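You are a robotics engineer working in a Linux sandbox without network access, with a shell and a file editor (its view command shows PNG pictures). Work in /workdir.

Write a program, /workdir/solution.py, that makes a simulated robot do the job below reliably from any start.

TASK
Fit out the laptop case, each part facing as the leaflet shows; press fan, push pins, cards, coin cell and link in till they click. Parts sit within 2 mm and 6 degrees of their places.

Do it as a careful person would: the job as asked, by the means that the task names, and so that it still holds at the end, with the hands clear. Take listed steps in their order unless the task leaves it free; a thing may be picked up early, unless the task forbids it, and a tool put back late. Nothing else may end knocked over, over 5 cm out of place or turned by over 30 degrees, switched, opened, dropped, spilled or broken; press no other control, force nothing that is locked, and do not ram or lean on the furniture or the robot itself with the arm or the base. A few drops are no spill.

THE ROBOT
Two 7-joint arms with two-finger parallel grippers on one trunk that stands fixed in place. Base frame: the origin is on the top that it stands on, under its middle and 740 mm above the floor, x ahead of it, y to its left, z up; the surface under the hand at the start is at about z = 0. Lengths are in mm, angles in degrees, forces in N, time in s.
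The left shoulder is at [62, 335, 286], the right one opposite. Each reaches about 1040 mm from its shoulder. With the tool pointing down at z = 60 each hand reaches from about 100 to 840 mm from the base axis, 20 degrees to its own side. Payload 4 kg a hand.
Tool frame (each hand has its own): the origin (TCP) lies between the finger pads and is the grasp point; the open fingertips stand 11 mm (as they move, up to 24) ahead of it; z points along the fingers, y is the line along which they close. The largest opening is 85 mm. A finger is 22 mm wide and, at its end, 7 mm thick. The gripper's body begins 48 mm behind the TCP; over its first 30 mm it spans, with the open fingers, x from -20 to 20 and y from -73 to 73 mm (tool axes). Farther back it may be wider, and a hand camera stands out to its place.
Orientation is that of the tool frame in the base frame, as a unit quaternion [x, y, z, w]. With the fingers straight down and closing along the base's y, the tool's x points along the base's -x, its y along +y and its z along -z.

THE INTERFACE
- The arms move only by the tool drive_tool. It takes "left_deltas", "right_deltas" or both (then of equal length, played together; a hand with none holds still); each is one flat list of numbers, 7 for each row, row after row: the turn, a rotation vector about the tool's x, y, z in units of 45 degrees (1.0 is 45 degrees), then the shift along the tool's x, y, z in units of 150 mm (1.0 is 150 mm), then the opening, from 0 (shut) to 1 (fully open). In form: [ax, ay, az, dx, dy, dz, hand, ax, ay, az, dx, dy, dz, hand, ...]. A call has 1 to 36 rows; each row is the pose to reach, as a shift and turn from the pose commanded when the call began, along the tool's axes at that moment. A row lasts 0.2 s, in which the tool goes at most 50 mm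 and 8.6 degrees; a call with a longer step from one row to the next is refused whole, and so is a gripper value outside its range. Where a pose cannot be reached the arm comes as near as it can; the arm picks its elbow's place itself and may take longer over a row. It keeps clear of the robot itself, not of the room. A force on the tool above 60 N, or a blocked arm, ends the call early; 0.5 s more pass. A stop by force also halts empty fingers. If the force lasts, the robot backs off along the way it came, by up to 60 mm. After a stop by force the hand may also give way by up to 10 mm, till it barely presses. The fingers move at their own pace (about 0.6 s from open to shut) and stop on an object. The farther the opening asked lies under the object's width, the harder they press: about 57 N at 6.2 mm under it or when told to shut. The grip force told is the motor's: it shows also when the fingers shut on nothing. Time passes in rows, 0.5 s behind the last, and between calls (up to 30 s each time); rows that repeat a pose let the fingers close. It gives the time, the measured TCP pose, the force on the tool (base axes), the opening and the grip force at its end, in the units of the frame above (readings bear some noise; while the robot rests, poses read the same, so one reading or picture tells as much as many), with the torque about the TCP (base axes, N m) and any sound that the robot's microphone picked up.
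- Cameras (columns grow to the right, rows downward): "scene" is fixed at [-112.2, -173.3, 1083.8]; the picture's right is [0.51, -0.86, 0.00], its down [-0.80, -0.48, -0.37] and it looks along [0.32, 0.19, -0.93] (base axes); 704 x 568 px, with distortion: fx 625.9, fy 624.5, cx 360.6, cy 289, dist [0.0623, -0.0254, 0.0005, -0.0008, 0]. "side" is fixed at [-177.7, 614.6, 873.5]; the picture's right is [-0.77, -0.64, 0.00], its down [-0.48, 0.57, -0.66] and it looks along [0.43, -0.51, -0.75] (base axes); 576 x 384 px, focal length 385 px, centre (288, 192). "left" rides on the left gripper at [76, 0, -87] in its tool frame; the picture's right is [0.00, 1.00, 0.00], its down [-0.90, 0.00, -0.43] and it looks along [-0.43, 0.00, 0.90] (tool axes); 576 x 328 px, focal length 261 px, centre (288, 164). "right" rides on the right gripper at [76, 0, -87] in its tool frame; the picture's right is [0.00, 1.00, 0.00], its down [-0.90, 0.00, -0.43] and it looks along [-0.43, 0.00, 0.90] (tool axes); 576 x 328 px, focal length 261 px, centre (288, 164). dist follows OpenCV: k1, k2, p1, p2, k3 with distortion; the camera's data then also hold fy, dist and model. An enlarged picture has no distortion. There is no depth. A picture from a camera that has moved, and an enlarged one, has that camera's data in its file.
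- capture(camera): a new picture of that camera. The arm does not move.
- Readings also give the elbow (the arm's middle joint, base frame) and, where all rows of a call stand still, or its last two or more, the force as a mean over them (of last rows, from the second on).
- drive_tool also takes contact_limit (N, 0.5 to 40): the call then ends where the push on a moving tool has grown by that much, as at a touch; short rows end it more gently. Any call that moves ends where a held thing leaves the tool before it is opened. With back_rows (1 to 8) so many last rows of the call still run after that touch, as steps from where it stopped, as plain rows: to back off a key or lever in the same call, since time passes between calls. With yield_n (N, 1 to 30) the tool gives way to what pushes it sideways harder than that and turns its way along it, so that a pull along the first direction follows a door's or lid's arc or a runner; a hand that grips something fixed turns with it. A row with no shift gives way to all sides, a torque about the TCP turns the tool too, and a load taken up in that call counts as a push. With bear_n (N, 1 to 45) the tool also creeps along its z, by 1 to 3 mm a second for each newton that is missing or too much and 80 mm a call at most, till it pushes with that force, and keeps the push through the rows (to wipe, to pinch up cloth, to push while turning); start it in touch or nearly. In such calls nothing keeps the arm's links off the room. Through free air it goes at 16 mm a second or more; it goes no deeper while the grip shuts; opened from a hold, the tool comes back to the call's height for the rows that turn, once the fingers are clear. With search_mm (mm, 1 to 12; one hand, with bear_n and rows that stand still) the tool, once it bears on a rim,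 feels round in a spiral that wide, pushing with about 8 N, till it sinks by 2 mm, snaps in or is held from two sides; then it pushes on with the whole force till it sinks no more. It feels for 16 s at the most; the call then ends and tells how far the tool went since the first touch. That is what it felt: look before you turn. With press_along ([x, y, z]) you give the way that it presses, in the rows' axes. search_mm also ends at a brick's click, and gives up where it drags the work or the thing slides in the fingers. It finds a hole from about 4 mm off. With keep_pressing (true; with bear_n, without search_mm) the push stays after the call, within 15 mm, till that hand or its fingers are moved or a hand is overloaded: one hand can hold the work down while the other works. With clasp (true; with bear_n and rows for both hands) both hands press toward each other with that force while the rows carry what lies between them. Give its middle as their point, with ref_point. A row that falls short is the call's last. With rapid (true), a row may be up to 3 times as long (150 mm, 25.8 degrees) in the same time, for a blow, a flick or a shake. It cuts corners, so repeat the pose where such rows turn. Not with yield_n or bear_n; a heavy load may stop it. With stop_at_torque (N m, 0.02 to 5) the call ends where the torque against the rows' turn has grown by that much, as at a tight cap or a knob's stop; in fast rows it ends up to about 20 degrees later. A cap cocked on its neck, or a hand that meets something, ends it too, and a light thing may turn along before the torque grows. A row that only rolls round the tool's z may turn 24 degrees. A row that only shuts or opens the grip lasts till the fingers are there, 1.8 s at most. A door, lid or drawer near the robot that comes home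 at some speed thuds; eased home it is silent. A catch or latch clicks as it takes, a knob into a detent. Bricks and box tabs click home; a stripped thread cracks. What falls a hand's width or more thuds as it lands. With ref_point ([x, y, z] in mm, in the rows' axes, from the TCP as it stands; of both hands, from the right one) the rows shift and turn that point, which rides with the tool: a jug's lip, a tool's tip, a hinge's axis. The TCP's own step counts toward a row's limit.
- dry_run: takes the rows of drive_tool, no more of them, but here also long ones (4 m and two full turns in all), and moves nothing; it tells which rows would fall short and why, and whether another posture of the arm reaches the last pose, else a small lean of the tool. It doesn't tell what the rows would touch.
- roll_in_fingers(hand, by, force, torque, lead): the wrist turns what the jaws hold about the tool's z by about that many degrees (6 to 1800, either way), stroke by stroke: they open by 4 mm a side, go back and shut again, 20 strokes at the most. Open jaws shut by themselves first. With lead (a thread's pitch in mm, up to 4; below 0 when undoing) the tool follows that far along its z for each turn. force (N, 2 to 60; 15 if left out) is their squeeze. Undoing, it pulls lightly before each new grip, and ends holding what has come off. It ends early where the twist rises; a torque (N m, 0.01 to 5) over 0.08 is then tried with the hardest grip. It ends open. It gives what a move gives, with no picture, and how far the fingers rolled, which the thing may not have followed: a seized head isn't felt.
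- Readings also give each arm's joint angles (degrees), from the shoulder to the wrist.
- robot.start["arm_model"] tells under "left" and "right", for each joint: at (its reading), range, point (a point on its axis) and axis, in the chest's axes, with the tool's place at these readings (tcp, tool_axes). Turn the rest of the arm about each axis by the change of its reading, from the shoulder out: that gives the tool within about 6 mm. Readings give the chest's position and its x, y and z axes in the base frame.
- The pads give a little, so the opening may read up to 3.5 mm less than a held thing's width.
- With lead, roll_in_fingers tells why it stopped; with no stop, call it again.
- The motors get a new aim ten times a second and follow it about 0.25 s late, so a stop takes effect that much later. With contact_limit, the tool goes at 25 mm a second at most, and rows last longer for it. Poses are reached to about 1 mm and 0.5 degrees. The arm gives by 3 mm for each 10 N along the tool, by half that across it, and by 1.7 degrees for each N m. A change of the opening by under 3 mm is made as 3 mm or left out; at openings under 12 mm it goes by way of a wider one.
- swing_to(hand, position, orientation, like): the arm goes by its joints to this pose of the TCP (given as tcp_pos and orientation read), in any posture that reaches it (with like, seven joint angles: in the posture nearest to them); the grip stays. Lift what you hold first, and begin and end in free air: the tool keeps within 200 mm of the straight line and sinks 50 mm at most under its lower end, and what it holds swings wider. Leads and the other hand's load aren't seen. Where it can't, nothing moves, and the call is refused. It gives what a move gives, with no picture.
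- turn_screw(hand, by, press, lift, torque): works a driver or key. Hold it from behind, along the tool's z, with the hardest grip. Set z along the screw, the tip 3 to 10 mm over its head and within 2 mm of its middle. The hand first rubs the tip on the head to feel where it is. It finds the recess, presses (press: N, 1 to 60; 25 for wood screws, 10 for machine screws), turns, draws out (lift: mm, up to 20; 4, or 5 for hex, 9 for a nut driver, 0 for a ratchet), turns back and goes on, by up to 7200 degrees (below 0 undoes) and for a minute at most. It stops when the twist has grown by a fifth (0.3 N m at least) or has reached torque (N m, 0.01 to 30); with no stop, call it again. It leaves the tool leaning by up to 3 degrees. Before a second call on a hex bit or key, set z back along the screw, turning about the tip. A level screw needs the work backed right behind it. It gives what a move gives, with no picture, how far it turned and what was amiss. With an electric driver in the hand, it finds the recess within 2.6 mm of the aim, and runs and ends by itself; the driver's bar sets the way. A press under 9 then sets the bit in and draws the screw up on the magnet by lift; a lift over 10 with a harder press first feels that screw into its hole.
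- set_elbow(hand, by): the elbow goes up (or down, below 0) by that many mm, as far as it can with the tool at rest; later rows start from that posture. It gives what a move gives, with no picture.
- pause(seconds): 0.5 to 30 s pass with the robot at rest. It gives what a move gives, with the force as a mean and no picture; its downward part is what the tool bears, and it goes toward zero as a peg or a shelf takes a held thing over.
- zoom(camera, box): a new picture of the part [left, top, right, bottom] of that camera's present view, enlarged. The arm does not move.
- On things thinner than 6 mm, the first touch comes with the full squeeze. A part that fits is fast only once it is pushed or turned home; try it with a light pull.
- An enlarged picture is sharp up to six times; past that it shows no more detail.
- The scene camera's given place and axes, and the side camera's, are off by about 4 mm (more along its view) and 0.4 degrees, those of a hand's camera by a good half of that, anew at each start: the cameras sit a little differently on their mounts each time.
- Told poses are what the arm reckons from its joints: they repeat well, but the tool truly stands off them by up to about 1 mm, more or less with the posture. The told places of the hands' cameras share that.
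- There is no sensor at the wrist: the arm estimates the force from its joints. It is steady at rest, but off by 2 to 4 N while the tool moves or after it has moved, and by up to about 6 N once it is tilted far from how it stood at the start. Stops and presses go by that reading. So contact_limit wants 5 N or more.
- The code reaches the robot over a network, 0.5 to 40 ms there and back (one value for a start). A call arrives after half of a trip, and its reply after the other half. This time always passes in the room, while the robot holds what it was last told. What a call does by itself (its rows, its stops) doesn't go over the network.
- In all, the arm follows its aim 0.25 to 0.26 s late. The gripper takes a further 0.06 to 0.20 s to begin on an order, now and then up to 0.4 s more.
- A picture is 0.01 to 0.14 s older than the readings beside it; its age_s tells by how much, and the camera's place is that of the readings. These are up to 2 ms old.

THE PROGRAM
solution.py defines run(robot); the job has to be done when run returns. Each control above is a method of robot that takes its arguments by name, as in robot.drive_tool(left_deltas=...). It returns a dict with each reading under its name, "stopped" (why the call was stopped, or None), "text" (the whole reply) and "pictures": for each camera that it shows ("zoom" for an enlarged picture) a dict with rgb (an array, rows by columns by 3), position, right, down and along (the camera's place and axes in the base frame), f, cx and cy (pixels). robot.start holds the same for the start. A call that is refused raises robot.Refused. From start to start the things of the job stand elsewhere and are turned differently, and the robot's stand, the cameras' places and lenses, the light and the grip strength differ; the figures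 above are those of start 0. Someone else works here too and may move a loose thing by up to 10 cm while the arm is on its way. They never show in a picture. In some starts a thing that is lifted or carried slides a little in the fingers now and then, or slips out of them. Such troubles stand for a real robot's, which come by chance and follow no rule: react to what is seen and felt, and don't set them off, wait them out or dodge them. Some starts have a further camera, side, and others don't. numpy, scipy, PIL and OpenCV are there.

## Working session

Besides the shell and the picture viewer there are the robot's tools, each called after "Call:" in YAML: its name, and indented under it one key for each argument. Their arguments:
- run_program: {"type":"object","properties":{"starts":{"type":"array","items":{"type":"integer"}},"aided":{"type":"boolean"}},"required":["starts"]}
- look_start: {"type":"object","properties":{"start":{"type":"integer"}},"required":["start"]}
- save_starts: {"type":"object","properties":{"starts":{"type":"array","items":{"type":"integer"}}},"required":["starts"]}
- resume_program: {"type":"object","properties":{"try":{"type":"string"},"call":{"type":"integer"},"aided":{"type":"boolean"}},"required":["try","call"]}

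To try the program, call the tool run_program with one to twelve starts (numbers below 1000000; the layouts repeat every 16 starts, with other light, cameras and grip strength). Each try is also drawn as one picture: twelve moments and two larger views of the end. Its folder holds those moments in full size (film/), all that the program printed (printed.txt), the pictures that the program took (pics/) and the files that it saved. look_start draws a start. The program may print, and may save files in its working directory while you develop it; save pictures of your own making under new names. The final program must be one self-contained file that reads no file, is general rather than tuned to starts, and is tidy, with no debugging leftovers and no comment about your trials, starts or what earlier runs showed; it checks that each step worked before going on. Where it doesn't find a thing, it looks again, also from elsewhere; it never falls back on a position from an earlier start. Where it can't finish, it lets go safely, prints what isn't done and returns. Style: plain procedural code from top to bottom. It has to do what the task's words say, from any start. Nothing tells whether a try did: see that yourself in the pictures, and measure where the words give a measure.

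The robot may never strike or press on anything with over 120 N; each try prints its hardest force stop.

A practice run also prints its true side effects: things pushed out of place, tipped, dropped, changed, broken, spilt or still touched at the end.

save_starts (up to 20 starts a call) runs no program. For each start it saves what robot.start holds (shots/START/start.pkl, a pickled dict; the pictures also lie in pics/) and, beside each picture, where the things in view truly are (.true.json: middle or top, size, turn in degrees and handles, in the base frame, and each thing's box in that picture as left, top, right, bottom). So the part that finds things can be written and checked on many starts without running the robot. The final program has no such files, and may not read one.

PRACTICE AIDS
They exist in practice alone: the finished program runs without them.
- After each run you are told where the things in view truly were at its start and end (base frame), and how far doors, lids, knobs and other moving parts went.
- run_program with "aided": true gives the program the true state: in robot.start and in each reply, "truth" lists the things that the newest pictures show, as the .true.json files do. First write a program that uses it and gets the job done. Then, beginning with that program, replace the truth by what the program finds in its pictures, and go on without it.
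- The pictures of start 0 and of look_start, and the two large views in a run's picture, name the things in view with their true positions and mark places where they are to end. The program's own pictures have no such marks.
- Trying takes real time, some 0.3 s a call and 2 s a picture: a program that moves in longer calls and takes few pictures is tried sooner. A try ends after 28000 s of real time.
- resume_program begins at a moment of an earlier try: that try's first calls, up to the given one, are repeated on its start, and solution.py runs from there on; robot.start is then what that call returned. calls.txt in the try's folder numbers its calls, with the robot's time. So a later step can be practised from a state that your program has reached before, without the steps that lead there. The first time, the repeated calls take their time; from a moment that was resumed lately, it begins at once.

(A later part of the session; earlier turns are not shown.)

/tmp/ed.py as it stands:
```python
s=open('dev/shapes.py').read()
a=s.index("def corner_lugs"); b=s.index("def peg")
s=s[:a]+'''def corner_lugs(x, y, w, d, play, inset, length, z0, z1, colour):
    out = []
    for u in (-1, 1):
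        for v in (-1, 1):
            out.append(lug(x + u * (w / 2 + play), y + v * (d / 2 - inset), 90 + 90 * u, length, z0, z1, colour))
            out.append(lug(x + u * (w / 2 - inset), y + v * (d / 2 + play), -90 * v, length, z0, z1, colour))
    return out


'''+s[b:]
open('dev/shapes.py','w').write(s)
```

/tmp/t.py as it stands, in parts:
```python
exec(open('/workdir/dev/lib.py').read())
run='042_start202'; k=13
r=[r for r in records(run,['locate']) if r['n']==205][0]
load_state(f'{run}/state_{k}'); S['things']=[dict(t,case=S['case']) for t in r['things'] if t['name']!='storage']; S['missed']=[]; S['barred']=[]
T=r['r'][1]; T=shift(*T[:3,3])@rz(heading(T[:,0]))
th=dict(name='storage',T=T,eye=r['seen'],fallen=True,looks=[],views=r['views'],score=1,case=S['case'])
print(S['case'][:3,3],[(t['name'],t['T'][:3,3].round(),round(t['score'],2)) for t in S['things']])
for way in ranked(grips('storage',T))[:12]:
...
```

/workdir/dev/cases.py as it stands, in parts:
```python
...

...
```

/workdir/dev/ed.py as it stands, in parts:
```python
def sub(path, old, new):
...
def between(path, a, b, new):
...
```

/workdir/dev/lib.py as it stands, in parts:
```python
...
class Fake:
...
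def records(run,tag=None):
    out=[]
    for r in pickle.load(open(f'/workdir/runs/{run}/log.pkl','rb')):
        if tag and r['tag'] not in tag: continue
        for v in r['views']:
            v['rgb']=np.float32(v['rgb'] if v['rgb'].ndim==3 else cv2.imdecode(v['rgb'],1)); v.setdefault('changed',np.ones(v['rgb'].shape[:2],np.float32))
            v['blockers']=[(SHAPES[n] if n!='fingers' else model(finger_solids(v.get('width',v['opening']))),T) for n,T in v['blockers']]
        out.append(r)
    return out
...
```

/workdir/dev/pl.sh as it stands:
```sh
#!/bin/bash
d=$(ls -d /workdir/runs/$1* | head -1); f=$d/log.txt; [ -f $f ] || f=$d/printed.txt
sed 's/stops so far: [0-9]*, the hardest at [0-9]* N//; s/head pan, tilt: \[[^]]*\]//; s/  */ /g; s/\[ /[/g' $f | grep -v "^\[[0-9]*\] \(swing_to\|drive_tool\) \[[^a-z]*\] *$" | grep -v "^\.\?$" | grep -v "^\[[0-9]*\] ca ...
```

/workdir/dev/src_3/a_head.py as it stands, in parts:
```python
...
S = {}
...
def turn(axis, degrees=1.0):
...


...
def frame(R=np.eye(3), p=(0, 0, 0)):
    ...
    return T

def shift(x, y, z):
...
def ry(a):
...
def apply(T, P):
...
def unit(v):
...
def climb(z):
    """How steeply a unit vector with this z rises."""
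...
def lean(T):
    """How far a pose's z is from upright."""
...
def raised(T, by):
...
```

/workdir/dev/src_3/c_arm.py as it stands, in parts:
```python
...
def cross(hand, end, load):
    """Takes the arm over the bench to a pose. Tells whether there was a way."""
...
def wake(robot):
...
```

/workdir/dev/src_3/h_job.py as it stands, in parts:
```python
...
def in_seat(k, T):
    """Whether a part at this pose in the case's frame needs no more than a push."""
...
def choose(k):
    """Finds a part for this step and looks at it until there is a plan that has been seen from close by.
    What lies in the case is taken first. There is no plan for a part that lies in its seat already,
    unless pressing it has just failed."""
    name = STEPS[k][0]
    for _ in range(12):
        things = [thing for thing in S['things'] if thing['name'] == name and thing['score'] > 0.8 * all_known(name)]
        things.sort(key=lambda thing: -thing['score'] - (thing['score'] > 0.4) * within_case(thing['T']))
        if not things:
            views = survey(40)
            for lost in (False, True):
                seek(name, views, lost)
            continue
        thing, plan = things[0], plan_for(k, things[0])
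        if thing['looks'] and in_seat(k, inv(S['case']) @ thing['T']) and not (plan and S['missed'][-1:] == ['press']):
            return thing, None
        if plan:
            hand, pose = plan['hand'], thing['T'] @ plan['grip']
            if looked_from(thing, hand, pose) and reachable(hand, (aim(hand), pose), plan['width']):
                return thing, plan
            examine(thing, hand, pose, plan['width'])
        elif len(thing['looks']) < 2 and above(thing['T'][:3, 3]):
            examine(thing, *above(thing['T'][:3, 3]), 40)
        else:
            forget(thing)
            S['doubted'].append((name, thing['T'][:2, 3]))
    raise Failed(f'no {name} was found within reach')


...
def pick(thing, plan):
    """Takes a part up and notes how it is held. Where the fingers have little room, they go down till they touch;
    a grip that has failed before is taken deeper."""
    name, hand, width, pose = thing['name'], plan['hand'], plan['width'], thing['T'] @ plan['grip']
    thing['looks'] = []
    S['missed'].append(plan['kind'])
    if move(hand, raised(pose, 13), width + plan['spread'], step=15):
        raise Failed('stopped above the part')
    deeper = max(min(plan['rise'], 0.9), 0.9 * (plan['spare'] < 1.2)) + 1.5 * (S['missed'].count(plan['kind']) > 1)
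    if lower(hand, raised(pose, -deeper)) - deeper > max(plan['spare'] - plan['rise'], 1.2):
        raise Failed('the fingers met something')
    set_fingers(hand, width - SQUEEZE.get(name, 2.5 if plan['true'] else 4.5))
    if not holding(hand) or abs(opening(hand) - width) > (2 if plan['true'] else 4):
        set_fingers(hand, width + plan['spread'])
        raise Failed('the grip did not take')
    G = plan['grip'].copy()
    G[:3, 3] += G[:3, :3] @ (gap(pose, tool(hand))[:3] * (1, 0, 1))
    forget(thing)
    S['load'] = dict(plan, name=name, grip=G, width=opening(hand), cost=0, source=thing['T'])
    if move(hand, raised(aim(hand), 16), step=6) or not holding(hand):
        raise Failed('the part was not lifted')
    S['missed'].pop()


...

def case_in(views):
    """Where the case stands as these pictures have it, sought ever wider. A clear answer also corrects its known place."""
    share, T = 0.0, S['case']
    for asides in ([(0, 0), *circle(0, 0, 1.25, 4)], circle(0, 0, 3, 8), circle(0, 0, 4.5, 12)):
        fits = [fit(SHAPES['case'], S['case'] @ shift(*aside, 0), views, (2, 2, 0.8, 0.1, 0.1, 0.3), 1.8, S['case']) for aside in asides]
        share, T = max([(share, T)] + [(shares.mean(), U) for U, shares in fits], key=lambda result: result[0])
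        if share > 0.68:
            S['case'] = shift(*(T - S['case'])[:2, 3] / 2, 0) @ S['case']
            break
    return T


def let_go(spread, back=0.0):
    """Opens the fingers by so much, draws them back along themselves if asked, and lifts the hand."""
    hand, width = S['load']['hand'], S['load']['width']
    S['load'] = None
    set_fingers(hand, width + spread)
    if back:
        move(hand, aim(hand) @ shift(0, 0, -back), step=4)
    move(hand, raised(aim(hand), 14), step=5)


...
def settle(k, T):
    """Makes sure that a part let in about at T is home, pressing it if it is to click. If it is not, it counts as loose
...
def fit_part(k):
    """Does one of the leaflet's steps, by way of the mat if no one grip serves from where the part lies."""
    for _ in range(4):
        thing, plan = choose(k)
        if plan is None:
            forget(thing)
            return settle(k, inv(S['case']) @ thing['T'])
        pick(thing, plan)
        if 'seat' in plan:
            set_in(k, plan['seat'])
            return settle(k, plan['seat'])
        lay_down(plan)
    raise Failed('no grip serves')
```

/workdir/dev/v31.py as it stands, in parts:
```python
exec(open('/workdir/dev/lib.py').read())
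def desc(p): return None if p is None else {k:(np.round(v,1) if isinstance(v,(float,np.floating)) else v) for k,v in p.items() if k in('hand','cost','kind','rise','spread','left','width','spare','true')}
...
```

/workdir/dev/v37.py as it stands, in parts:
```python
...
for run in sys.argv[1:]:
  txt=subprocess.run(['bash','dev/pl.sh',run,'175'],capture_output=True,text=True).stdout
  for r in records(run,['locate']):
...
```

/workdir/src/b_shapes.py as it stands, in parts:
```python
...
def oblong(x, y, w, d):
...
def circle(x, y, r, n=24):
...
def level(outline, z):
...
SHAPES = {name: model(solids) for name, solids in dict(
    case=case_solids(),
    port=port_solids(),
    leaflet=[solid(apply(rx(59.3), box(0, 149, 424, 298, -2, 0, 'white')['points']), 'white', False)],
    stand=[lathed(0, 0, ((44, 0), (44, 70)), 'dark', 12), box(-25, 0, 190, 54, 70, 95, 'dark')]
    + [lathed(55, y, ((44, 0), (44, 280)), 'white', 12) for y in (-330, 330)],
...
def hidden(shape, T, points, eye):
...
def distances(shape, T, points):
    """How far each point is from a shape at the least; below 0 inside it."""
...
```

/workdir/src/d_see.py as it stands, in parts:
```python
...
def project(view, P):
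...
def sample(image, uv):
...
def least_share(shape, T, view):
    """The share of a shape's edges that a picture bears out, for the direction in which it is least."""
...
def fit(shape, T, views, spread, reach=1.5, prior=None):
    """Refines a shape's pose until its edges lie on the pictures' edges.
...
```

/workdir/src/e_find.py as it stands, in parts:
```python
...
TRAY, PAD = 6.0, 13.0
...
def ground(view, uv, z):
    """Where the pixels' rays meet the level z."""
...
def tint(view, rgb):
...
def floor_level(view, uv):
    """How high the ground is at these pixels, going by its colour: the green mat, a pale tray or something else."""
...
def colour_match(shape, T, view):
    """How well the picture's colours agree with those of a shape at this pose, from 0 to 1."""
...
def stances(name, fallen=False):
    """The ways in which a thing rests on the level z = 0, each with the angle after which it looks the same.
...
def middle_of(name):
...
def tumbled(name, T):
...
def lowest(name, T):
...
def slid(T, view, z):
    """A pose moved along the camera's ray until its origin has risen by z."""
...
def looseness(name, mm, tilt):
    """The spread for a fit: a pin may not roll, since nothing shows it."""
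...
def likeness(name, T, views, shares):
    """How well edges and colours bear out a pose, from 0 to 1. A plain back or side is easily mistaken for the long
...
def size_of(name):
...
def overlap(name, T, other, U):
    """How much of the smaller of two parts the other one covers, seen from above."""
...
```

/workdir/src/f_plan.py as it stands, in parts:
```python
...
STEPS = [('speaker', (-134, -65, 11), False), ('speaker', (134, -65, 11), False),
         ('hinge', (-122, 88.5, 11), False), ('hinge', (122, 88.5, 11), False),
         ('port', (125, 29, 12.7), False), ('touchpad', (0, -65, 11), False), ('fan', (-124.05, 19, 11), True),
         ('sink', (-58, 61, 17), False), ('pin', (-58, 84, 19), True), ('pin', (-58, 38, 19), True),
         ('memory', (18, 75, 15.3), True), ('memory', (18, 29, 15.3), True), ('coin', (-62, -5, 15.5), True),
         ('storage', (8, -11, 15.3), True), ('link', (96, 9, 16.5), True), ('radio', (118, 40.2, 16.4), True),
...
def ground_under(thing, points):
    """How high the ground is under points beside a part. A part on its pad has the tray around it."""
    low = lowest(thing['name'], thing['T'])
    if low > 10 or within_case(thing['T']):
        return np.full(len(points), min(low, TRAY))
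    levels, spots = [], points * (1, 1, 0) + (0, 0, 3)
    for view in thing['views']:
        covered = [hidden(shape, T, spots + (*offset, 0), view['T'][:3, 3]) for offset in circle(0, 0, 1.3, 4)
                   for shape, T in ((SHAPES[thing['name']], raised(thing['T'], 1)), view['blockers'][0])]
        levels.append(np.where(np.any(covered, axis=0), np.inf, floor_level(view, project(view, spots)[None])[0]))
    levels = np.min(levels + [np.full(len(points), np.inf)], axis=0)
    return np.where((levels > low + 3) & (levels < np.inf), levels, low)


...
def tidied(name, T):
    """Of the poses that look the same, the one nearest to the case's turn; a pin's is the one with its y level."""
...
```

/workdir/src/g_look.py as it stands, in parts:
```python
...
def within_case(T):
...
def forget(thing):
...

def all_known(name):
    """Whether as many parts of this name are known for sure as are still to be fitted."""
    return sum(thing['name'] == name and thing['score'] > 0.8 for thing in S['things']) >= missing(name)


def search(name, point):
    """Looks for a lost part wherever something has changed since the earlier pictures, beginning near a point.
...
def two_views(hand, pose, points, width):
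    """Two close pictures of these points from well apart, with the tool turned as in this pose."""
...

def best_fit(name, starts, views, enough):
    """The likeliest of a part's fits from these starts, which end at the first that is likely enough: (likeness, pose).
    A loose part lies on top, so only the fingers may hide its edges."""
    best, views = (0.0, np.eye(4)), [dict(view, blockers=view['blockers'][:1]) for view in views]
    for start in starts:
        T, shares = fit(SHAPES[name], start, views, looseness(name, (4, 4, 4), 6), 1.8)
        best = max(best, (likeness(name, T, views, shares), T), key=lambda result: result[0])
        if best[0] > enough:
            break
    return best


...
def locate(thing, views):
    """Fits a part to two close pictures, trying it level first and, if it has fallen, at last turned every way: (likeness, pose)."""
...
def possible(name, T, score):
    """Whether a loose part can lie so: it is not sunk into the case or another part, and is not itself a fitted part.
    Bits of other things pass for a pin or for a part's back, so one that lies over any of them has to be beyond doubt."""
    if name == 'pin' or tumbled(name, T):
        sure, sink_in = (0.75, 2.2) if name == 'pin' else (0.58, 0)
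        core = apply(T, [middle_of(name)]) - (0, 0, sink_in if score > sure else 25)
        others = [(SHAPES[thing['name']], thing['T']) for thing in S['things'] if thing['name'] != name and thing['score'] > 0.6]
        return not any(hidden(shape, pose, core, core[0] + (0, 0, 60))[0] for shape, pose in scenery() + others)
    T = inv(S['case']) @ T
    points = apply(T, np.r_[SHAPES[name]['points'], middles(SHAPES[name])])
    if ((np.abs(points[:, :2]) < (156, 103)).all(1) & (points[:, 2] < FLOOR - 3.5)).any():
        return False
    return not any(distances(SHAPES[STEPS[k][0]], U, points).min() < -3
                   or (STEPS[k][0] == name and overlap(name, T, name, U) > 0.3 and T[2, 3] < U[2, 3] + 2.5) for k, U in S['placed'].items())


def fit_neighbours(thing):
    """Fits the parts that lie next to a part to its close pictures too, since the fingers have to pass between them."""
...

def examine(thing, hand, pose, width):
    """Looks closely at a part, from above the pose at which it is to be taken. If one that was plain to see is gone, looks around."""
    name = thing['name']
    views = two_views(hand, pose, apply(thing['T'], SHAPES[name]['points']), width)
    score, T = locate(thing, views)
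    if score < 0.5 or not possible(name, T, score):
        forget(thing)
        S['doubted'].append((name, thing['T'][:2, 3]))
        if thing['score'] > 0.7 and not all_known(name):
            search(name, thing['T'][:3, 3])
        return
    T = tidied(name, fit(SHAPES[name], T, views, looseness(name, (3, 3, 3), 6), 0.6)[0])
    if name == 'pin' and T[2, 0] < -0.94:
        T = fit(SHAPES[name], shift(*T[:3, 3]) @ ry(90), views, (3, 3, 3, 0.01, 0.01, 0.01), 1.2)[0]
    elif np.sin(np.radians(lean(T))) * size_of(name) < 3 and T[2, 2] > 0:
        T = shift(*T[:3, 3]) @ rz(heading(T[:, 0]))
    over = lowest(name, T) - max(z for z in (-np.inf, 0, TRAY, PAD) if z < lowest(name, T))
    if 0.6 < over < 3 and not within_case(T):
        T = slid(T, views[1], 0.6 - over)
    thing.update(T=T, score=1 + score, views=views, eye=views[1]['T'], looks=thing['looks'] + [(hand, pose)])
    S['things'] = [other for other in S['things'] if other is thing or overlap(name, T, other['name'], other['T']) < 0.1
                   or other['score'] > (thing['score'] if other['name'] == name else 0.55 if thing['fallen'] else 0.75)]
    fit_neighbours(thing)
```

View /tmp/a.png

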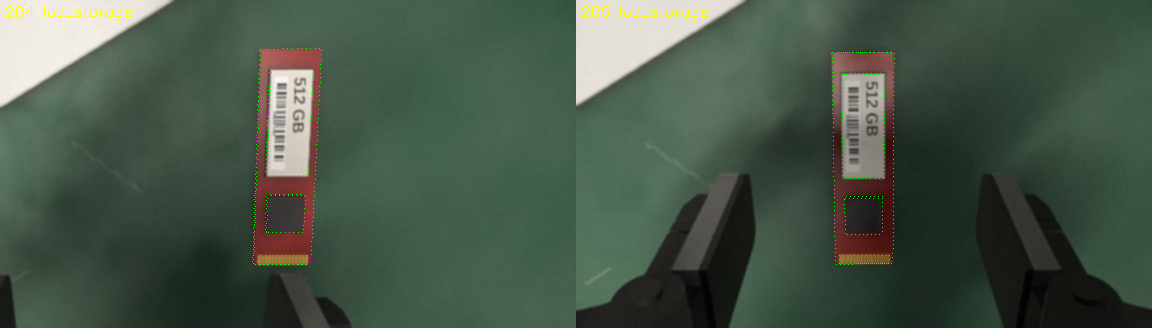

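```bash
cd /workdir && cat > dev/v38.py <<'E'
exec(open('/workdir/dev/lib.py').read())
import re,subprocess
wake(Fake(0))
A={0:[],6:[]}
for run in sys.argv[1:]:
  txt=subprocess.run(['bash','dev/pl.sh',run,'175'],capture_output=True,text=True).stdout
  for r in records(run,['locate']):
    name=r['name']; S['white']=r['white']; s,T=r['r']
    m=re.search(rf'locate {r["n"]} .*TRUE\((-?\d+),(-?\d+),(-?\d+) yaw (-?\d+) tilt (\d+) z\[(-?\d+)',txt)
    if s<0.7 or not m or name in('pin','sink') or int(m[5]) not in (0,180) or int(m[6]) not in (0,6): continue
    w,d=np.ptp(SHAPES[name]['points'],axis=0)[:2]; ring=[]
    for g in (3,6,9):
        c=oblong(*middle_of(name)[:2],w+2*g,d+2*g); ring+=[np.linspace(c[i],c[i-1],20) for i in range(4)]
    P=apply(T,level(np.vstack(ring),0))*(1,1,0)+(0,0,3); out=[];lv=[]
    for v in r['views']:
        cov=np.any([hidden(sh,U,P+(*o,0),v['T'][:3,3]) for o in circle(0,0,1.3,4) for sh,U in ((SHAPES[name],raised(T,1)),v['blockers'][0])],axis=0)
        uv=project(v,P)[None]; t=tint(v,sample(v['rgb'],uv))[0]; l=np.where(cov,np.inf,floor_level(v,uv)[0]); lv.append(l); out.append(t[l<np.inf])
    lv=np.min(lv,axis=0); t=np.vstack(out); z=int(m[6]); A[z].append(t)
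    print(run[2:].replace('_start','_'),r['n'],name,z,[int((lv==x).sum()) for x in (0,6,13)],'bright',np.percentile(t[:,0],(2,50,98)),'red',np.percentile(t[:,1],(2,50,98)),'blue',np.percentile(t[:,2],(2,50,98))) if z==0 and (lv==6).sum()>0 or z==6 else 0
E
python3 dev/v38.py $(ls runs | grep -E '^0(41|42)')
```

```text
2_12 12 speaker 6 [0, 99, 0] bright [0.66 0.86 1.02] red [-0.03 -0.02 -0.01] blue [-0.    0.01  0.02]
2_12 53 port 6 [0, 240, 0] bright [0.4  0.7  1.17] red [-0.03 -0.02 -0.01] blue [-0.01  0.    0.03]
2_12 185 coin 6 [0, 211, 29] bright [0.41 0.6  0.88] red [-0.03 -0.01  0.26] blue [-0.01  0.    0.04]
2_12 187 coin 6 [0, 217, 23] bright [0.2  0.74 1.08] red [-0.03 -0.01  0.26] blue [-0.01  0.01  0.05]
2_12 189 coin 6 [0, 210, 30] bright [0.23 0.66 0.9 ] red [-0.03 -0.01  0.26] blue [-0.02  0.    0.04]
2_12 228 radio 6 [0, 210, 30] bright [0.39 0.6  0.97] red [-0.03 -0.01  0.27] blue [-0.01  0.01  0.04]
2_202 12 speaker 6 [0, 237, 0] bright [0.19 0.69 0.97] red [-0.04 -0.02  0.01] blue [-0.04 -0.    0.04]
2_202 14 speaker 6 [0, 236, 0] bright [0.19 0.71 1.  ] red [-0.03 -0.02  0.01] blue [-0.02  0.    0.04]
2_202 16 speaker 6 [0, 240, 0] bright [0.17 0.74 1.  ] red [-0.03 -0.02  0.01] blue [-0.03  0.    0.04]
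2_202 18 speaker 6 [0, 240, 0] bright [0.22 0.64 0.98] red [-0.03 -0.02  0.  ] blue [-0.02 -0.    0.03]
2_202 184 coin 6 [0, 240, 0] bright [0.17 0.52 0.98] red [-0.17 -0.01  0.  ] blue [-0.03  0.    0.32]
2_202 186 coin 6 [0, 240, 0] bright [0.25 0.8  1.06] red [-0.08 -0.01  0.01] blue [-0.02  0.    0.21]
2_202 203 storage 6 [82, 114, 0] bright [0.06 0.49 0.82] red [-0.25 -0.01  0.01] blue [-0.14 -0.01  0.01]
2_202 263 link 6 [0, 208, 16] bright [0.3  0.77 1.03] red [-0.03 -0.01  0.26] blue [-0.02  0.    0.04]
2_202 273 radio 6 [0, 217, 23] bright [0.8  1.13 1.21] red [-0.02 -0.01  0.25] blue [-0.    0.01  0.05]
2_203 12 speaker 6 [0, 227, 0] bright [0.4  0.76 1.  ] red [-0.03 -0.03  0.  ] blue [-0.01  0.02  0.03]
2_203 15 speaker 6 [55, 173, 0] bright [0.24 0.66 1.15] red [-0.3  -0.02 -0.  ] blue [-0.12  0.01  0.03]
2_203 17 speaker 6 [57, 171, 0] bright [0.2  0.62 1.08] red [-0.3  -0.02 -0.  ] blue [-0.12  0.01  0.03]
2_203 19 speaker 6 [56, 169, 0] bright [0.21 0.68 0.92] red [-0.27 -0.02 -0.  ] blue [-0.1   0.01  0.03]
2_203 196 coin 6 [0, 229, 11] bright [0.62 0.98 1.12] red [-0.03 -0.02  0.25] blue [0.01 0.03 0.07]
2_203 198 coin 6 [0, 228, 12] bright [0.48 0.79 1.04] red [-0.03 -0.02  0.25] blue [-0.    0.02  0.05]
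2_7 256 radio 0 [157, 83, 0] bright [0.15 0.37 1.06] red [-0.24 -0.18 -0.01] blue [-0.13 -0.05  0.03]
2_8 187 coin 6 [0, 240, 0] bright [0.36 0.76 1.  ] red [-0.05 -0.01  0.01] blue [-0.02  0.    0.1 ]
2_9 12 speaker 6 [9, 186, 15] bright [0.14 0.73 1.  ] red [-0.2  -0.01  0.19] blue [-0.08  0.01  0.04]
2_9 14 speaker 6 [11, 229, 0] bright [0.2  0.62 0.95] red [-0.17 -0.01  0.05] blue [-0.07  0.01  0.05]
2_9 16 speaker 6 [12, 228, 0] bright [0.21 0.66 1.02] red [-0.16 -0.01  0.05] blue [-0.07  0.01  0.05]
2_9 18 speaker 6 [9, 218, 5] bright [0.12 0.62 1.05] red [-0.15 -0.01  0.07] blue [-0.07  0.02  0.04]
2_9 20 speaker 6 [3, 196, 0] bright [0.14 0.65 1.06] red [-0.08 -0.01  0.19] blue [-0.04  0.02  0.05]
2_9 22 speaker 6 [10, 230, 0] bright [0.22 0.73 1.44] red [-0.18 -0.01  0.08] blue [-0.08  0.02  0.06]
2_9 214 storage 6 [78, 123, 24] bright [0.18 0.55 0.85] red [-0.25 -0.    0.29] blue [-0.14 -0.02  0.04]
2_9 268 radio 6 [0, 224, 0] bright [0.65 0.84 1.02] red [-0.03 -0.02 -0.  ] blue [0.   0.02 0.03]
```

```bash
cd /workdir && cat > /tmp/e.py <<'E'
exec(open('/workdir/dev/ed.py').read())
between('src/f_plan.py',"    levels, spots = [], points * (1, 1, 0) + (0, 0, 3)","    levels = np.min(levels +","""    levels = []
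    for view in thing['views']:
        uv = project(view, level(points[:, :2], 3))
        covered = [hidden(shape, T, ground(view, uv, low) + (*offset, 0), view['T'][:3, 3]) for offset in circle(0, 0, 1.6, 6)
                   for shape, T in ((SHAPES[thing['name']], thing['T']), view['blockers'][0])]
        levels.append(np.where(np.any(covered, axis=0), np.inf, floor_level(view, uv[None])[0]))
""")
between('src/g_look.py',"def examine(",None,'''def snapped(name, T):
    """A pose that is nearly one of the part's ways to rest on level ground, made exactly so."""
    for stance, _ in stances(name, True) if name != 'pin' else []:
        up = T[:3, :3] @ stance[2, :3]
        if up[2] > 0 and norm(up[:2]) * size_of(name) < (6 if tumbled(name, T) and not within_case(T) else 3):
            middle = apply(T, middle_of(name))
            return shift(*middle) @ frame(turn(unit(np.cross(up, (0, 0, 1))), 90 - climb(up[2]))) @ shift(*-middle) @ T
    return T


def examine(thing, hand, pose, width):
    """Looks closely at a part, from above the pose at which it is to be taken. If one that was plain to see is gone,
    looks around. For a part in the case, the case is fitted to the same pictures, so that their errors cancel."""
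    name = thing['name']
    views = two_views(hand, pose, apply(thing['T'], SHAPES[name]['points']), width)
    score, T = locate(thing, views)
    case = case_in([dict(view, blockers=view['blockers'] + [(SHAPES[name], T)]) for view in views]) if within_case(T) else S['case']
    if score < 0.5 or not possible(name, S['case'] @ inv(case) @ T, score):
        forget(thing)
        S['doubted'].append((name, thing['T'][:2, 3]))
        if thing['score'] > 0.7 and not all_known(name):
            search(name, thing['T'][:3, 3])
        return
    T = snapped(name, tidied(name, fit(SHAPES[name], T, views, looseness(name, (3, 3, 3), 6), 0.6)[0]))
    if name == 'pin' and T[2, 0] < -0.94:
        T = fit(SHAPES[name], shift(*T[:3, 3]) @ ry(90), views, (3, 3, 3, 0.01, 0.01, 0.01), 1.2)[0]
    over = lowest(name, T) - max(z for z in (-np.inf, 0, TRAY, PAD) if z < lowest(name, T))
    if 0.6 < over < 3 and not within_case(T):
        T = slid(T, views[1], 0.6 - over)
    thing.update(T=T, case=case, score=1 + score, views=views, eye=views[1]['T'], looks=thing['looks'] + [(hand, pose)])
    S['things'] = [other for other in S['things'] if other is thing or overlap(name, T, other['name'], other['T']) < 0.1
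                   or other['score'] > (thing['score'] if other['name'] == name else 0.55 if thing['fallen'] else 0.75)]
    fit_neighbours(thing)


''')
sub('src/h_job.py',"in_seat(k, inv(S['case']) @ thing['T'])","in_seat(k, inv(thing['case']) @ thing['T'])")
sub('src/h_job.py',"settle(k, inv(S['case']) @ thing['T'])","settle(k, inv(thing['case']) @ thing['T'])")
s=open('/workdir/src/h_job.py').read(); i=s.index('def case_in('); j=s.index('def let_go('); f=s[i:j]
open('/workdir/src/h_job.py','w').write(s[:i]+s[j:])
sub('src/g_look.py','def best_fit(',f+'def best_fit(')
sub('src/g_look.py',"""    return not any(distances(SHAPES[STEPS[k][0]], U, points).min() < -3
                   or (STEPS[k][0] == name and overlap(name, T, name, U) > 0.3 and T[2, 3] < U[2, 3] + 2.5) for k, U in S['placed'].items())""",
"""    for other, U in [(STEPS[k][0], U) for k, U in S['placed'].items()]:
        itself = other == name and overlap(name, T, name, U) > (0.3 if T[2, 3] < U[2, 3] + 2.5 else 0.85)
        if itself or distances(SHAPES[other], U, points).min() < -3:
            return False
    return True""")
E
python3 /tmp/e.py; python3 /tmp/t.py | cut -c1-200 | head -8; tail -c 200 src/g_look.py | cat -A | tail -4
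```

```text
[233.57 199.76  -0.  ] [('battery', array([353., 567.,  12.]), 0.8), ('link', array([ 232., -212.,   12.]), 0.83), ('radio', array([ 297., -201.,    9.]), 0.97), ('coin', array([ 585., -409.,   14.]),
0.0 (0, 0) [np.True_, False] 0.9900000000000027 0.9900000000000027 [-0.52]
0.0 (0, 0) [np.True_, False] 0.9900000000000027 0.9900000000000027 [-0.52]
0.8 (1, 0) [np.True_, False] 0.9900000000000044 0.9900000000000044 [-0.52]
0.8 (1, 0) [np.True_, False] 0.9900000000000044 0.9900000000000044 [-0.52]
1.0 (0, 0) [np.True_, False] 1.0456692403840264 1.0456692403840264 [-0.52]
1.0 (0, 0) [np.True_, False] 1.0456692403840264 1.0456692403840264 [-0.52]
1.0 (0, 0) [False, False] 1.0456692403840264 1.0456692403840264 [-0.52]
                   or other['score'] > (thing['score'] if other['name'] == name else 0.55 if thing['fallen'] else 0.75)]$
    fit_neighbours(thing)$
$
$
```

```bash
cd /workdir && nproc && cat > dev/v39.py <<'E'
exec(open('/workdir/dev/lib.py').read())
import re,subprocess
from multiprocessing import Pool
cv2.setNumThreads(1)
wake(Fake(0)); jobs=[]
if os.environ.get('PATCH'): exec(open(os.environ['PATCH']).read())
which=sys.argv[1]
for run in sys.argv[2:]:
  txt=subprocess.run(['bash','dev/pl.sh',run,'175'],capture_output=True,text=True).stdout
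  for r in records(run,['locate']):
    m=re.search(rf'locate {r["n"]} .*TRUE\((-?\d+),(-?\d+),(-?\d+) yaw (-?\d+) tilt (\d+)',txt)
    if not m or r['name']=='pin' or (which!='all' and r['name']!=which): continue
    tr=np.array([float(x) for x in m.groups()]); near=min(norm(apply(T,middle_of(r['name']))[:2]-tr[:2]) for T in (r['T'],r['r'][1]))<15
    if (near and tr[4]>25) or (not near and r['r'][0]>0.5 and r['name'] not in('coin','storage')): jobs.append((run,r,tr,near))
def one(i):
    run,r,tr,near=jobs[i]; S['white']=r['white']; name=r['name']; s0,T=r['r']
    s,U=locate(dict(name=name,T=r['T'],eye=r['seen'],fallen=True),r['views']); S['case']=shift(9000,0,0); U=snapped(name,U)
    e=norm(apply(U,middle_of(name))-tr[:3]); ok=(e<4 and abs(lean(U)-tr[4])<10 and s>0.5) if near else s<0.5
    return ok,near,f"{run[2:].replace('_start','_')} {r['n']} {name} {s0:.2f}/{lean(T):.0f} -> {s:.2f}/{lean(U):.0f} low {lowest(name,U):.1f} "+(f"true {tr[4]:.0f} err {e:.1f}" if near else 'FALSE')
with Pool(int(os.environ.get('J',4))) as p: R=p.map(one,range(len(jobs)),1)
for ok,near,t in R:
    if not ok or os.environ.get('V'): print('ok ' if ok else 'BAD',t)
print('true',sum(ok for ok,near,_ in R if near),'of',sum(near for _,near,_ in R),'false rejected',sum(ok for ok,near,_ in R if not near),'of',sum(not near for _,near,_ in R))
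E
time OMP_NUM_THREADS=1 OPENBLAS_NUM_THREADS=1 V=1 python3 dev/v39.py hinge $(ls runs | grep -E '^0(40|41|42)')
```

```text
2
Still running in the background as job /tmp/bash_jobs.1000/d6341fb3d8b5 (pid 8861).
```

```bash
cat /tmp/bash_jobs.1000/d6341fb3d8b5/stdout /tmp/bash_jobs.1000/d6341fb3d8b5/stderr
```

```text
2
BAD 0_202 78 hinge 0.51/2 -> 0.50/0 low 6.6 FALSE
ok  0_202 136 hinge 0.51/88 -> 0.50/180 low 29.8 FALSE
BAD 0_202 212 hinge 0.50/17 -> 0.68/7 low 8.9 FALSE
ok  0_202 214 hinge 0.54/22 -> 0.48/109 low 18.1 FALSE
BAD 0_202 226 hinge 0.56/15 -> 0.55/15 low 7.0 FALSE
ok  1_200 38 hinge 0.54/178 -> 0.58/180 low 1.7 true 179 err 2.2
BAD 1_200 65 hinge 0.66/40 -> 0.67/41 low 22.0 FALSE
BAD 1_200 67 hinge 0.64/38 -> 0.67/47 low 11.4 FALSE
BAD 1_200 69 hinge 0.70/109 -> 0.58/43 low 17.2 FALSE
BAD 1_200 71 hinge 0.65/132 -> 0.52/105 low 9.4 FALSE
BAD 1_200 73 hinge 0.65/127 -> 0.63/48 low 1.3 FALSE
ok  1_6 43 hinge 0.67/173 -> 0.76/180 low 1.2 true 179 err 1.5
ok  1_6 45 hinge 0.46/171 -> 0.53/180 low 0.4 true 179 err 1.6
ok  1_6 48 hinge 0.63/174 -> 0.73/180 low 0.7 true 179 err 1.5
ok  1_6 50 hinge 0.45/177 -> 0.52/180 low 1.1 true 179 err 1.9
BAD 1_6 55 hinge 0.54/50 -> 0.56/8 low 9.1 FALSE
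BAD 1_6 57 hinge 0.64/168 -> 0.61/137 low 7.9 FALSE
BAD 2_202 43 hinge 0.69/125 -> 0.64/125 low 13.3 true 149 err 3.8
ok  2_203 35 hinge 0.53/88 -> 0.39/49 low 3.0 FALSE
ok  2_203 37 hinge 0.67/144 -> 0.69/171 low 0.8 true 179 err 1.6
BAD 2_203 39 hinge 0.62/148 -> 0.66/34 low 2.8 true 179 err 6.6
ok  2_203 41 hinge 0.68/172 -> 0.70/171 low 0.7 true 179 err 1.4
ok  2_203 43 hinge 0.67/89 -> 0.58/90 low 2.2 true 90 err 1.6
ok  2_203 45 hinge 0.53/90 -> 0.59/90 low -1.4 true 90 err 2.2
ok  2_203 59 hinge 0.69/155 -> 0.72/180 low 12.9 true 171 err 1.4
BAD 2_203 61 hinge 0.61/176 -> 0.68/37 low 2.7 true 171 err 6.1
BAD 2_203 69 hinge 0.70/81 -> 0.64/48 low 9.6 FALSE
BAD 2_203 71 hinge 0.65/100 -> 0.66/46 low 13.1 FALSE
BAD 2_203 74 hinge 0.57/179 -> 0.52/0 low 14.9 FALSE
ok  2_203 76 hinge 0.68/49 -> 0.60/40 low 0.6 true 38 err 1.6
ok  2_203 78 hinge 0.76/43 -> 0.68/41 low 1.4 true 38 err 0.9
ok  2_8 36 hinge 0.69/176 -> 0.71/180 low 0.8 true 179 err 0.7
ok  2_8 38 hinge 0.62/177 -> 0.57/180 low 2.2 true 179 err 2.1
BAD 2_8 40 hinge 0.61/146 -> 0.50/35 low 0.2 true 179 err 3.3
ok  2_8 42 hinge 0.55/175 -> 0.59/180 low 0.9 true 179 err 1.0
ok  2_8 44 hinge 0.66/178 -> 0.67/180 low 2.2 true 179 err 1.5
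BAD 2_8 46 hinge 0.67/112 -> 0.62/155 low 2.4 true 179 err 5.6
ok  2_8 48 hinge 0.68/159 -> 0.85/180 low 1.8 true 179 err 1.3
ok  2_8 50 hinge 0.70/174 -> 0.74/180 low -0.1 true 179 err 1.1
ok  2_8 52 hinge 0.60/179 -> 0.63/180 low 1.3 true 179 err 0.6
BAD 2_8 54 hinge 0.55/14 -> 0.53/9 low 7.1 true 179 err 8.2
ok  2_8 56 hinge 0.64/171 -> 0.70/180 low 1.8 true 179 err 1.3
BAD 2_8 58 hinge 0.52/31 -> 0.51/38 low 2.8 true 90 err 5.9
ok  2_8 60 hinge 0.63/77 -> 0.58/80 low 0.3 true 90 err 2.1
ok  2_8 62 hinge 0.68/99 -> 0.67/90 low 1.1 true 90 err 1.2
ok  2_9 49 hinge 0.59/179 -> 0.56/180 low 2.5 true 179 err 2.0
true 23 of 30 false rejected 3 of 16

real	13m27.485s
user	25m57.170s
sys	0m1.351s
```

```bash
cd /workdir && cat > /tmp/e.py <<'E'
exec(open('/workdir/dev/ed.py').read())
between('src/e_find.py','def likeness(','def size_of(','''def likeness(name, T, views, shares):
    """How well edges and colours bear out a pose, from 0 to 1. The long edges of other things easily pass for a part
    that is not level, so its edges have to show in every direction; a plain back or side counts less still."""
    if name != 'pin' and lean(T) > 12:
        weight = 0.46 if tumbled(name, T) else 0.51
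        shares = [weight * (share + least_share(SHAPES[name], T, view)) for view, share in zip(views, shares)]
    return float(np.mean([share * colour_match(SHAPES[name], T, view) for view, share in zip(views, shares)]))


''')
E
python3 /tmp/e.py; (OMP_NUM_THREADS=1 OPENBLAS_NUM_THREADS=1 J=2 V=1 python3 dev/v39.py all $(ls runs | grep -E '^0(40|41|42)') > /tmp/v39.txt 2>&1; echo done)
```

```text
Still running in the background as job /tmp/bash_jobs.1000/f3d099448deb (pid 9122).
```

```bash
grep -v "^ok" /tmp/v39.txt
```

```text
BAD 0_202 78 hinge 0.51/2 -> 0.50/0 low 6.6 FALSE
BAD 0_202 136 hinge 0.51/88 -> 0.51/180 low 29.8 FALSE
BAD 0_202 212 hinge 0.50/17 -> 0.68/7 low 8.9 FALSE
BAD 0_202 323 sink 0.68/27 -> 0.52/9 low 6.9 FALSE
BAD 1_200 65 hinge 0.66/40 -> 0.55/6 low 17.4 FALSE
BAD 1_200 71 hinge 0.65/132 -> 0.53/105 low 9.4 FALSE
BAD 1_6 17 speaker 0.40/31 -> 0.58/0 low 7.1 true 180 err 7.3
BAD 1_6 57 hinge 0.64/168 -> 0.61/140 low 8.8 FALSE
BAD 1_6 103 touchpad 0.58/167 -> 0.50/155 low -10.5 FALSE
BAD 2_202 43 hinge 0.69/125 -> 0.66/125 low 13.3 true 149 err 3.8
BAD 2_203 69 hinge 0.70/81 -> 0.50/0 low 13.1 FALSE
BAD 2_203 74 hinge 0.57/179 -> 0.52/0 low 14.9 FALSE
BAD 2_7 157 memory 0.68/167 -> 0.61/153 low 13.9 FALSE
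BAD 2_7 176 coin 0.42/113 -> 0.38/113 low -5.1 true 90 err 8.0
BAD 2_7 254 radio 0.54/179 -> 0.57/180 low 21.5 FALSE
BAD 2_8 54 hinge 0.55/14 -> 0.53/9 low 7.1 true 179 err 8.2
BAD 2_8 58 hinge 0.52/31 -> 0.50/38 low 2.8 true 90 err 5.9
BAD 2_8 112 fan 0.52/112 -> 0.51/69 low -32.3 FALSE
BAD 2_9 255 link 0.53/152 -> 0.56/162 low 8.2 FALSE
true 68 of 73 false rejected 12 of 26
```

```bash
cd /workdir && cat > /tmp/e.py <<'E'
exec(open('/workdir/dev/ed.py').read())
sub('src/g_look.py','''def all_known(''','''def doubt(thing):
    """Forgets a part, and lets later sightings at its place count less."""
    forget(thing)
    S['doubted'].append((thing['name'], thing['T'][:2, 3]))


def all_known(''')
sub('src/g_look.py',"""        forget(thing)
        S['doubted'].append((name, thing['T'][:2, 3]))
""","""        doubt(thing)
""")
sub('src/h_job.py',"""            forget(thing)
            S['doubted'].append((name, thing['T'][:2, 3]))
""","""            doubt(thing)
""")
sub('src/h_job.py','''    a grip that has failed before is taken deeper."""''','''    a grip that has failed before is taken deeper. A part that showed only faintly gets one try before it is sought anew."""''')
sub('src/h_job.py',"""    S['missed'].append(plan['kind'])
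""","""    S['missed'].append(plan['kind'])
    if thing['score'] < 1.58:
        doubt(thing)
""")
E
python3 /tmp/e.py; bash dev/mk.sh "TRIES=10; BUDGET=7500; DROPS=range(17); STEPTIME=700; SEED=5" r2; cat dev/q.sh; tail -30 dev/tail.py
```

```text
#!/bin/bash
# short log: only what is unusual
for d in /workdir/runs/$1*; do n=$(basename $d); echo "== $n $(tail -1 $d/log.txt | cut -c1-60)"
python3 - $d/log.txt <<'P'
import re,sys
step=''
for l in open(sys.argv[1]):
    l=re.sub(r' +',' ',re.sub(r'stops so far: \d+, the hardest at \d+ N','',l.strip())).replace('[ ','[')
    if '======' in l: step=l; continue
    show=any(w in l for w in ('failed','GAVE','Error','File','EASE','changes','DROP','RIVAL','stage','seated','thud','force')) and 'act FAILED' not in l
    m=re.search(r'lower short (\S+)',l); show|=bool(m) and float(m[1])>1.8
    m=re.search(r'locate \d+ \w+ (\S+)',l); show|=bool(m) and float(m[1])<0.62
    m=re.search(r'CHECK \d+ (None|\[(\S+) (\S+) (\S+?) ?\])',l); show|=bool(m) and (m[1]=='None' or float(m[2])>1.2 or float(m[3])>2.6 or float(m[4])>3.3)
    show|=' press ' in l and 'True' not in l or 'astray' in l and '[]' not in l
    m=re.search(r'rise (\S+)',l); show|=bool(m) and float(m[1])>1
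    if show:
        if step: print(step); step=''
        print('  ',l[:170])
P
done
    tr = tr.get('things', []) if isinstance(tr, dict) else tr
    c = [t for t in tr if TNAMES.get(t['name']) == name and 'centre' in t]
    if not c: return ''
    t = min(c, key=lambda t: norm(np.array(t['centre']) - p))
    return 'TRUE(%d,%d,%d yaw %d tilt %d z%s)' % (*t['centre'], t['yaw'], t['tilt'], [int(v) for v in t['foot_top_z']])
CALLS = [0]
def _count(r, name, **a):
    CALLS[0] += 1
    if r['clock'] > BUDGET: raise RuntimeError('out of time')
wrap('act', _count)
def pack(x):
    if isinstance(x, dict):
        for n in SHAPES:
            if x is SHAPES[n]: return '@' + n
        return {k: (np.uint8(np.clip(v + .5, 0, 255)) if k == 'rgb' else pack(v)) for k, v in x.items()}
    if isinstance(x, (list, tuple)): return type(x)(pack(v) for v in x)
    return x
def unpack(x):
    if isinstance(x, str) and x.startswith('@'): return SHAPES[x[1:]]
    if isinstance(x, dict): return {k: (np.float32(v) if k == 'rgb' else unpack(v)) for k, v in x.items()}
    if isinstance(x, (list, tuple)): return type(x)(unpack(v) for v in x)
    return x
def dump(tag):
    now = {k: v for k, v in S['now'].items() if k != 'pictures'}
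    pickle.dump((CALLS[0], pack({k: v for k, v in dict(S, now=now).items() if k != 'robot'})), open(f'state_{tag}.pkl', 'wb'))
    say('STATE', tag, 'call', CALLS[0])
def restore(robot, path):
    CALLS[0], state = pickle.load(open(path, 'rb'))
    S.clear(); S.update(unpack(state), robot=robot); S['now'] = {**S['now'], **robot.start}
    for t in S['things']: t.setdefault('looks', []); t.setdefault('fallen', True)
```

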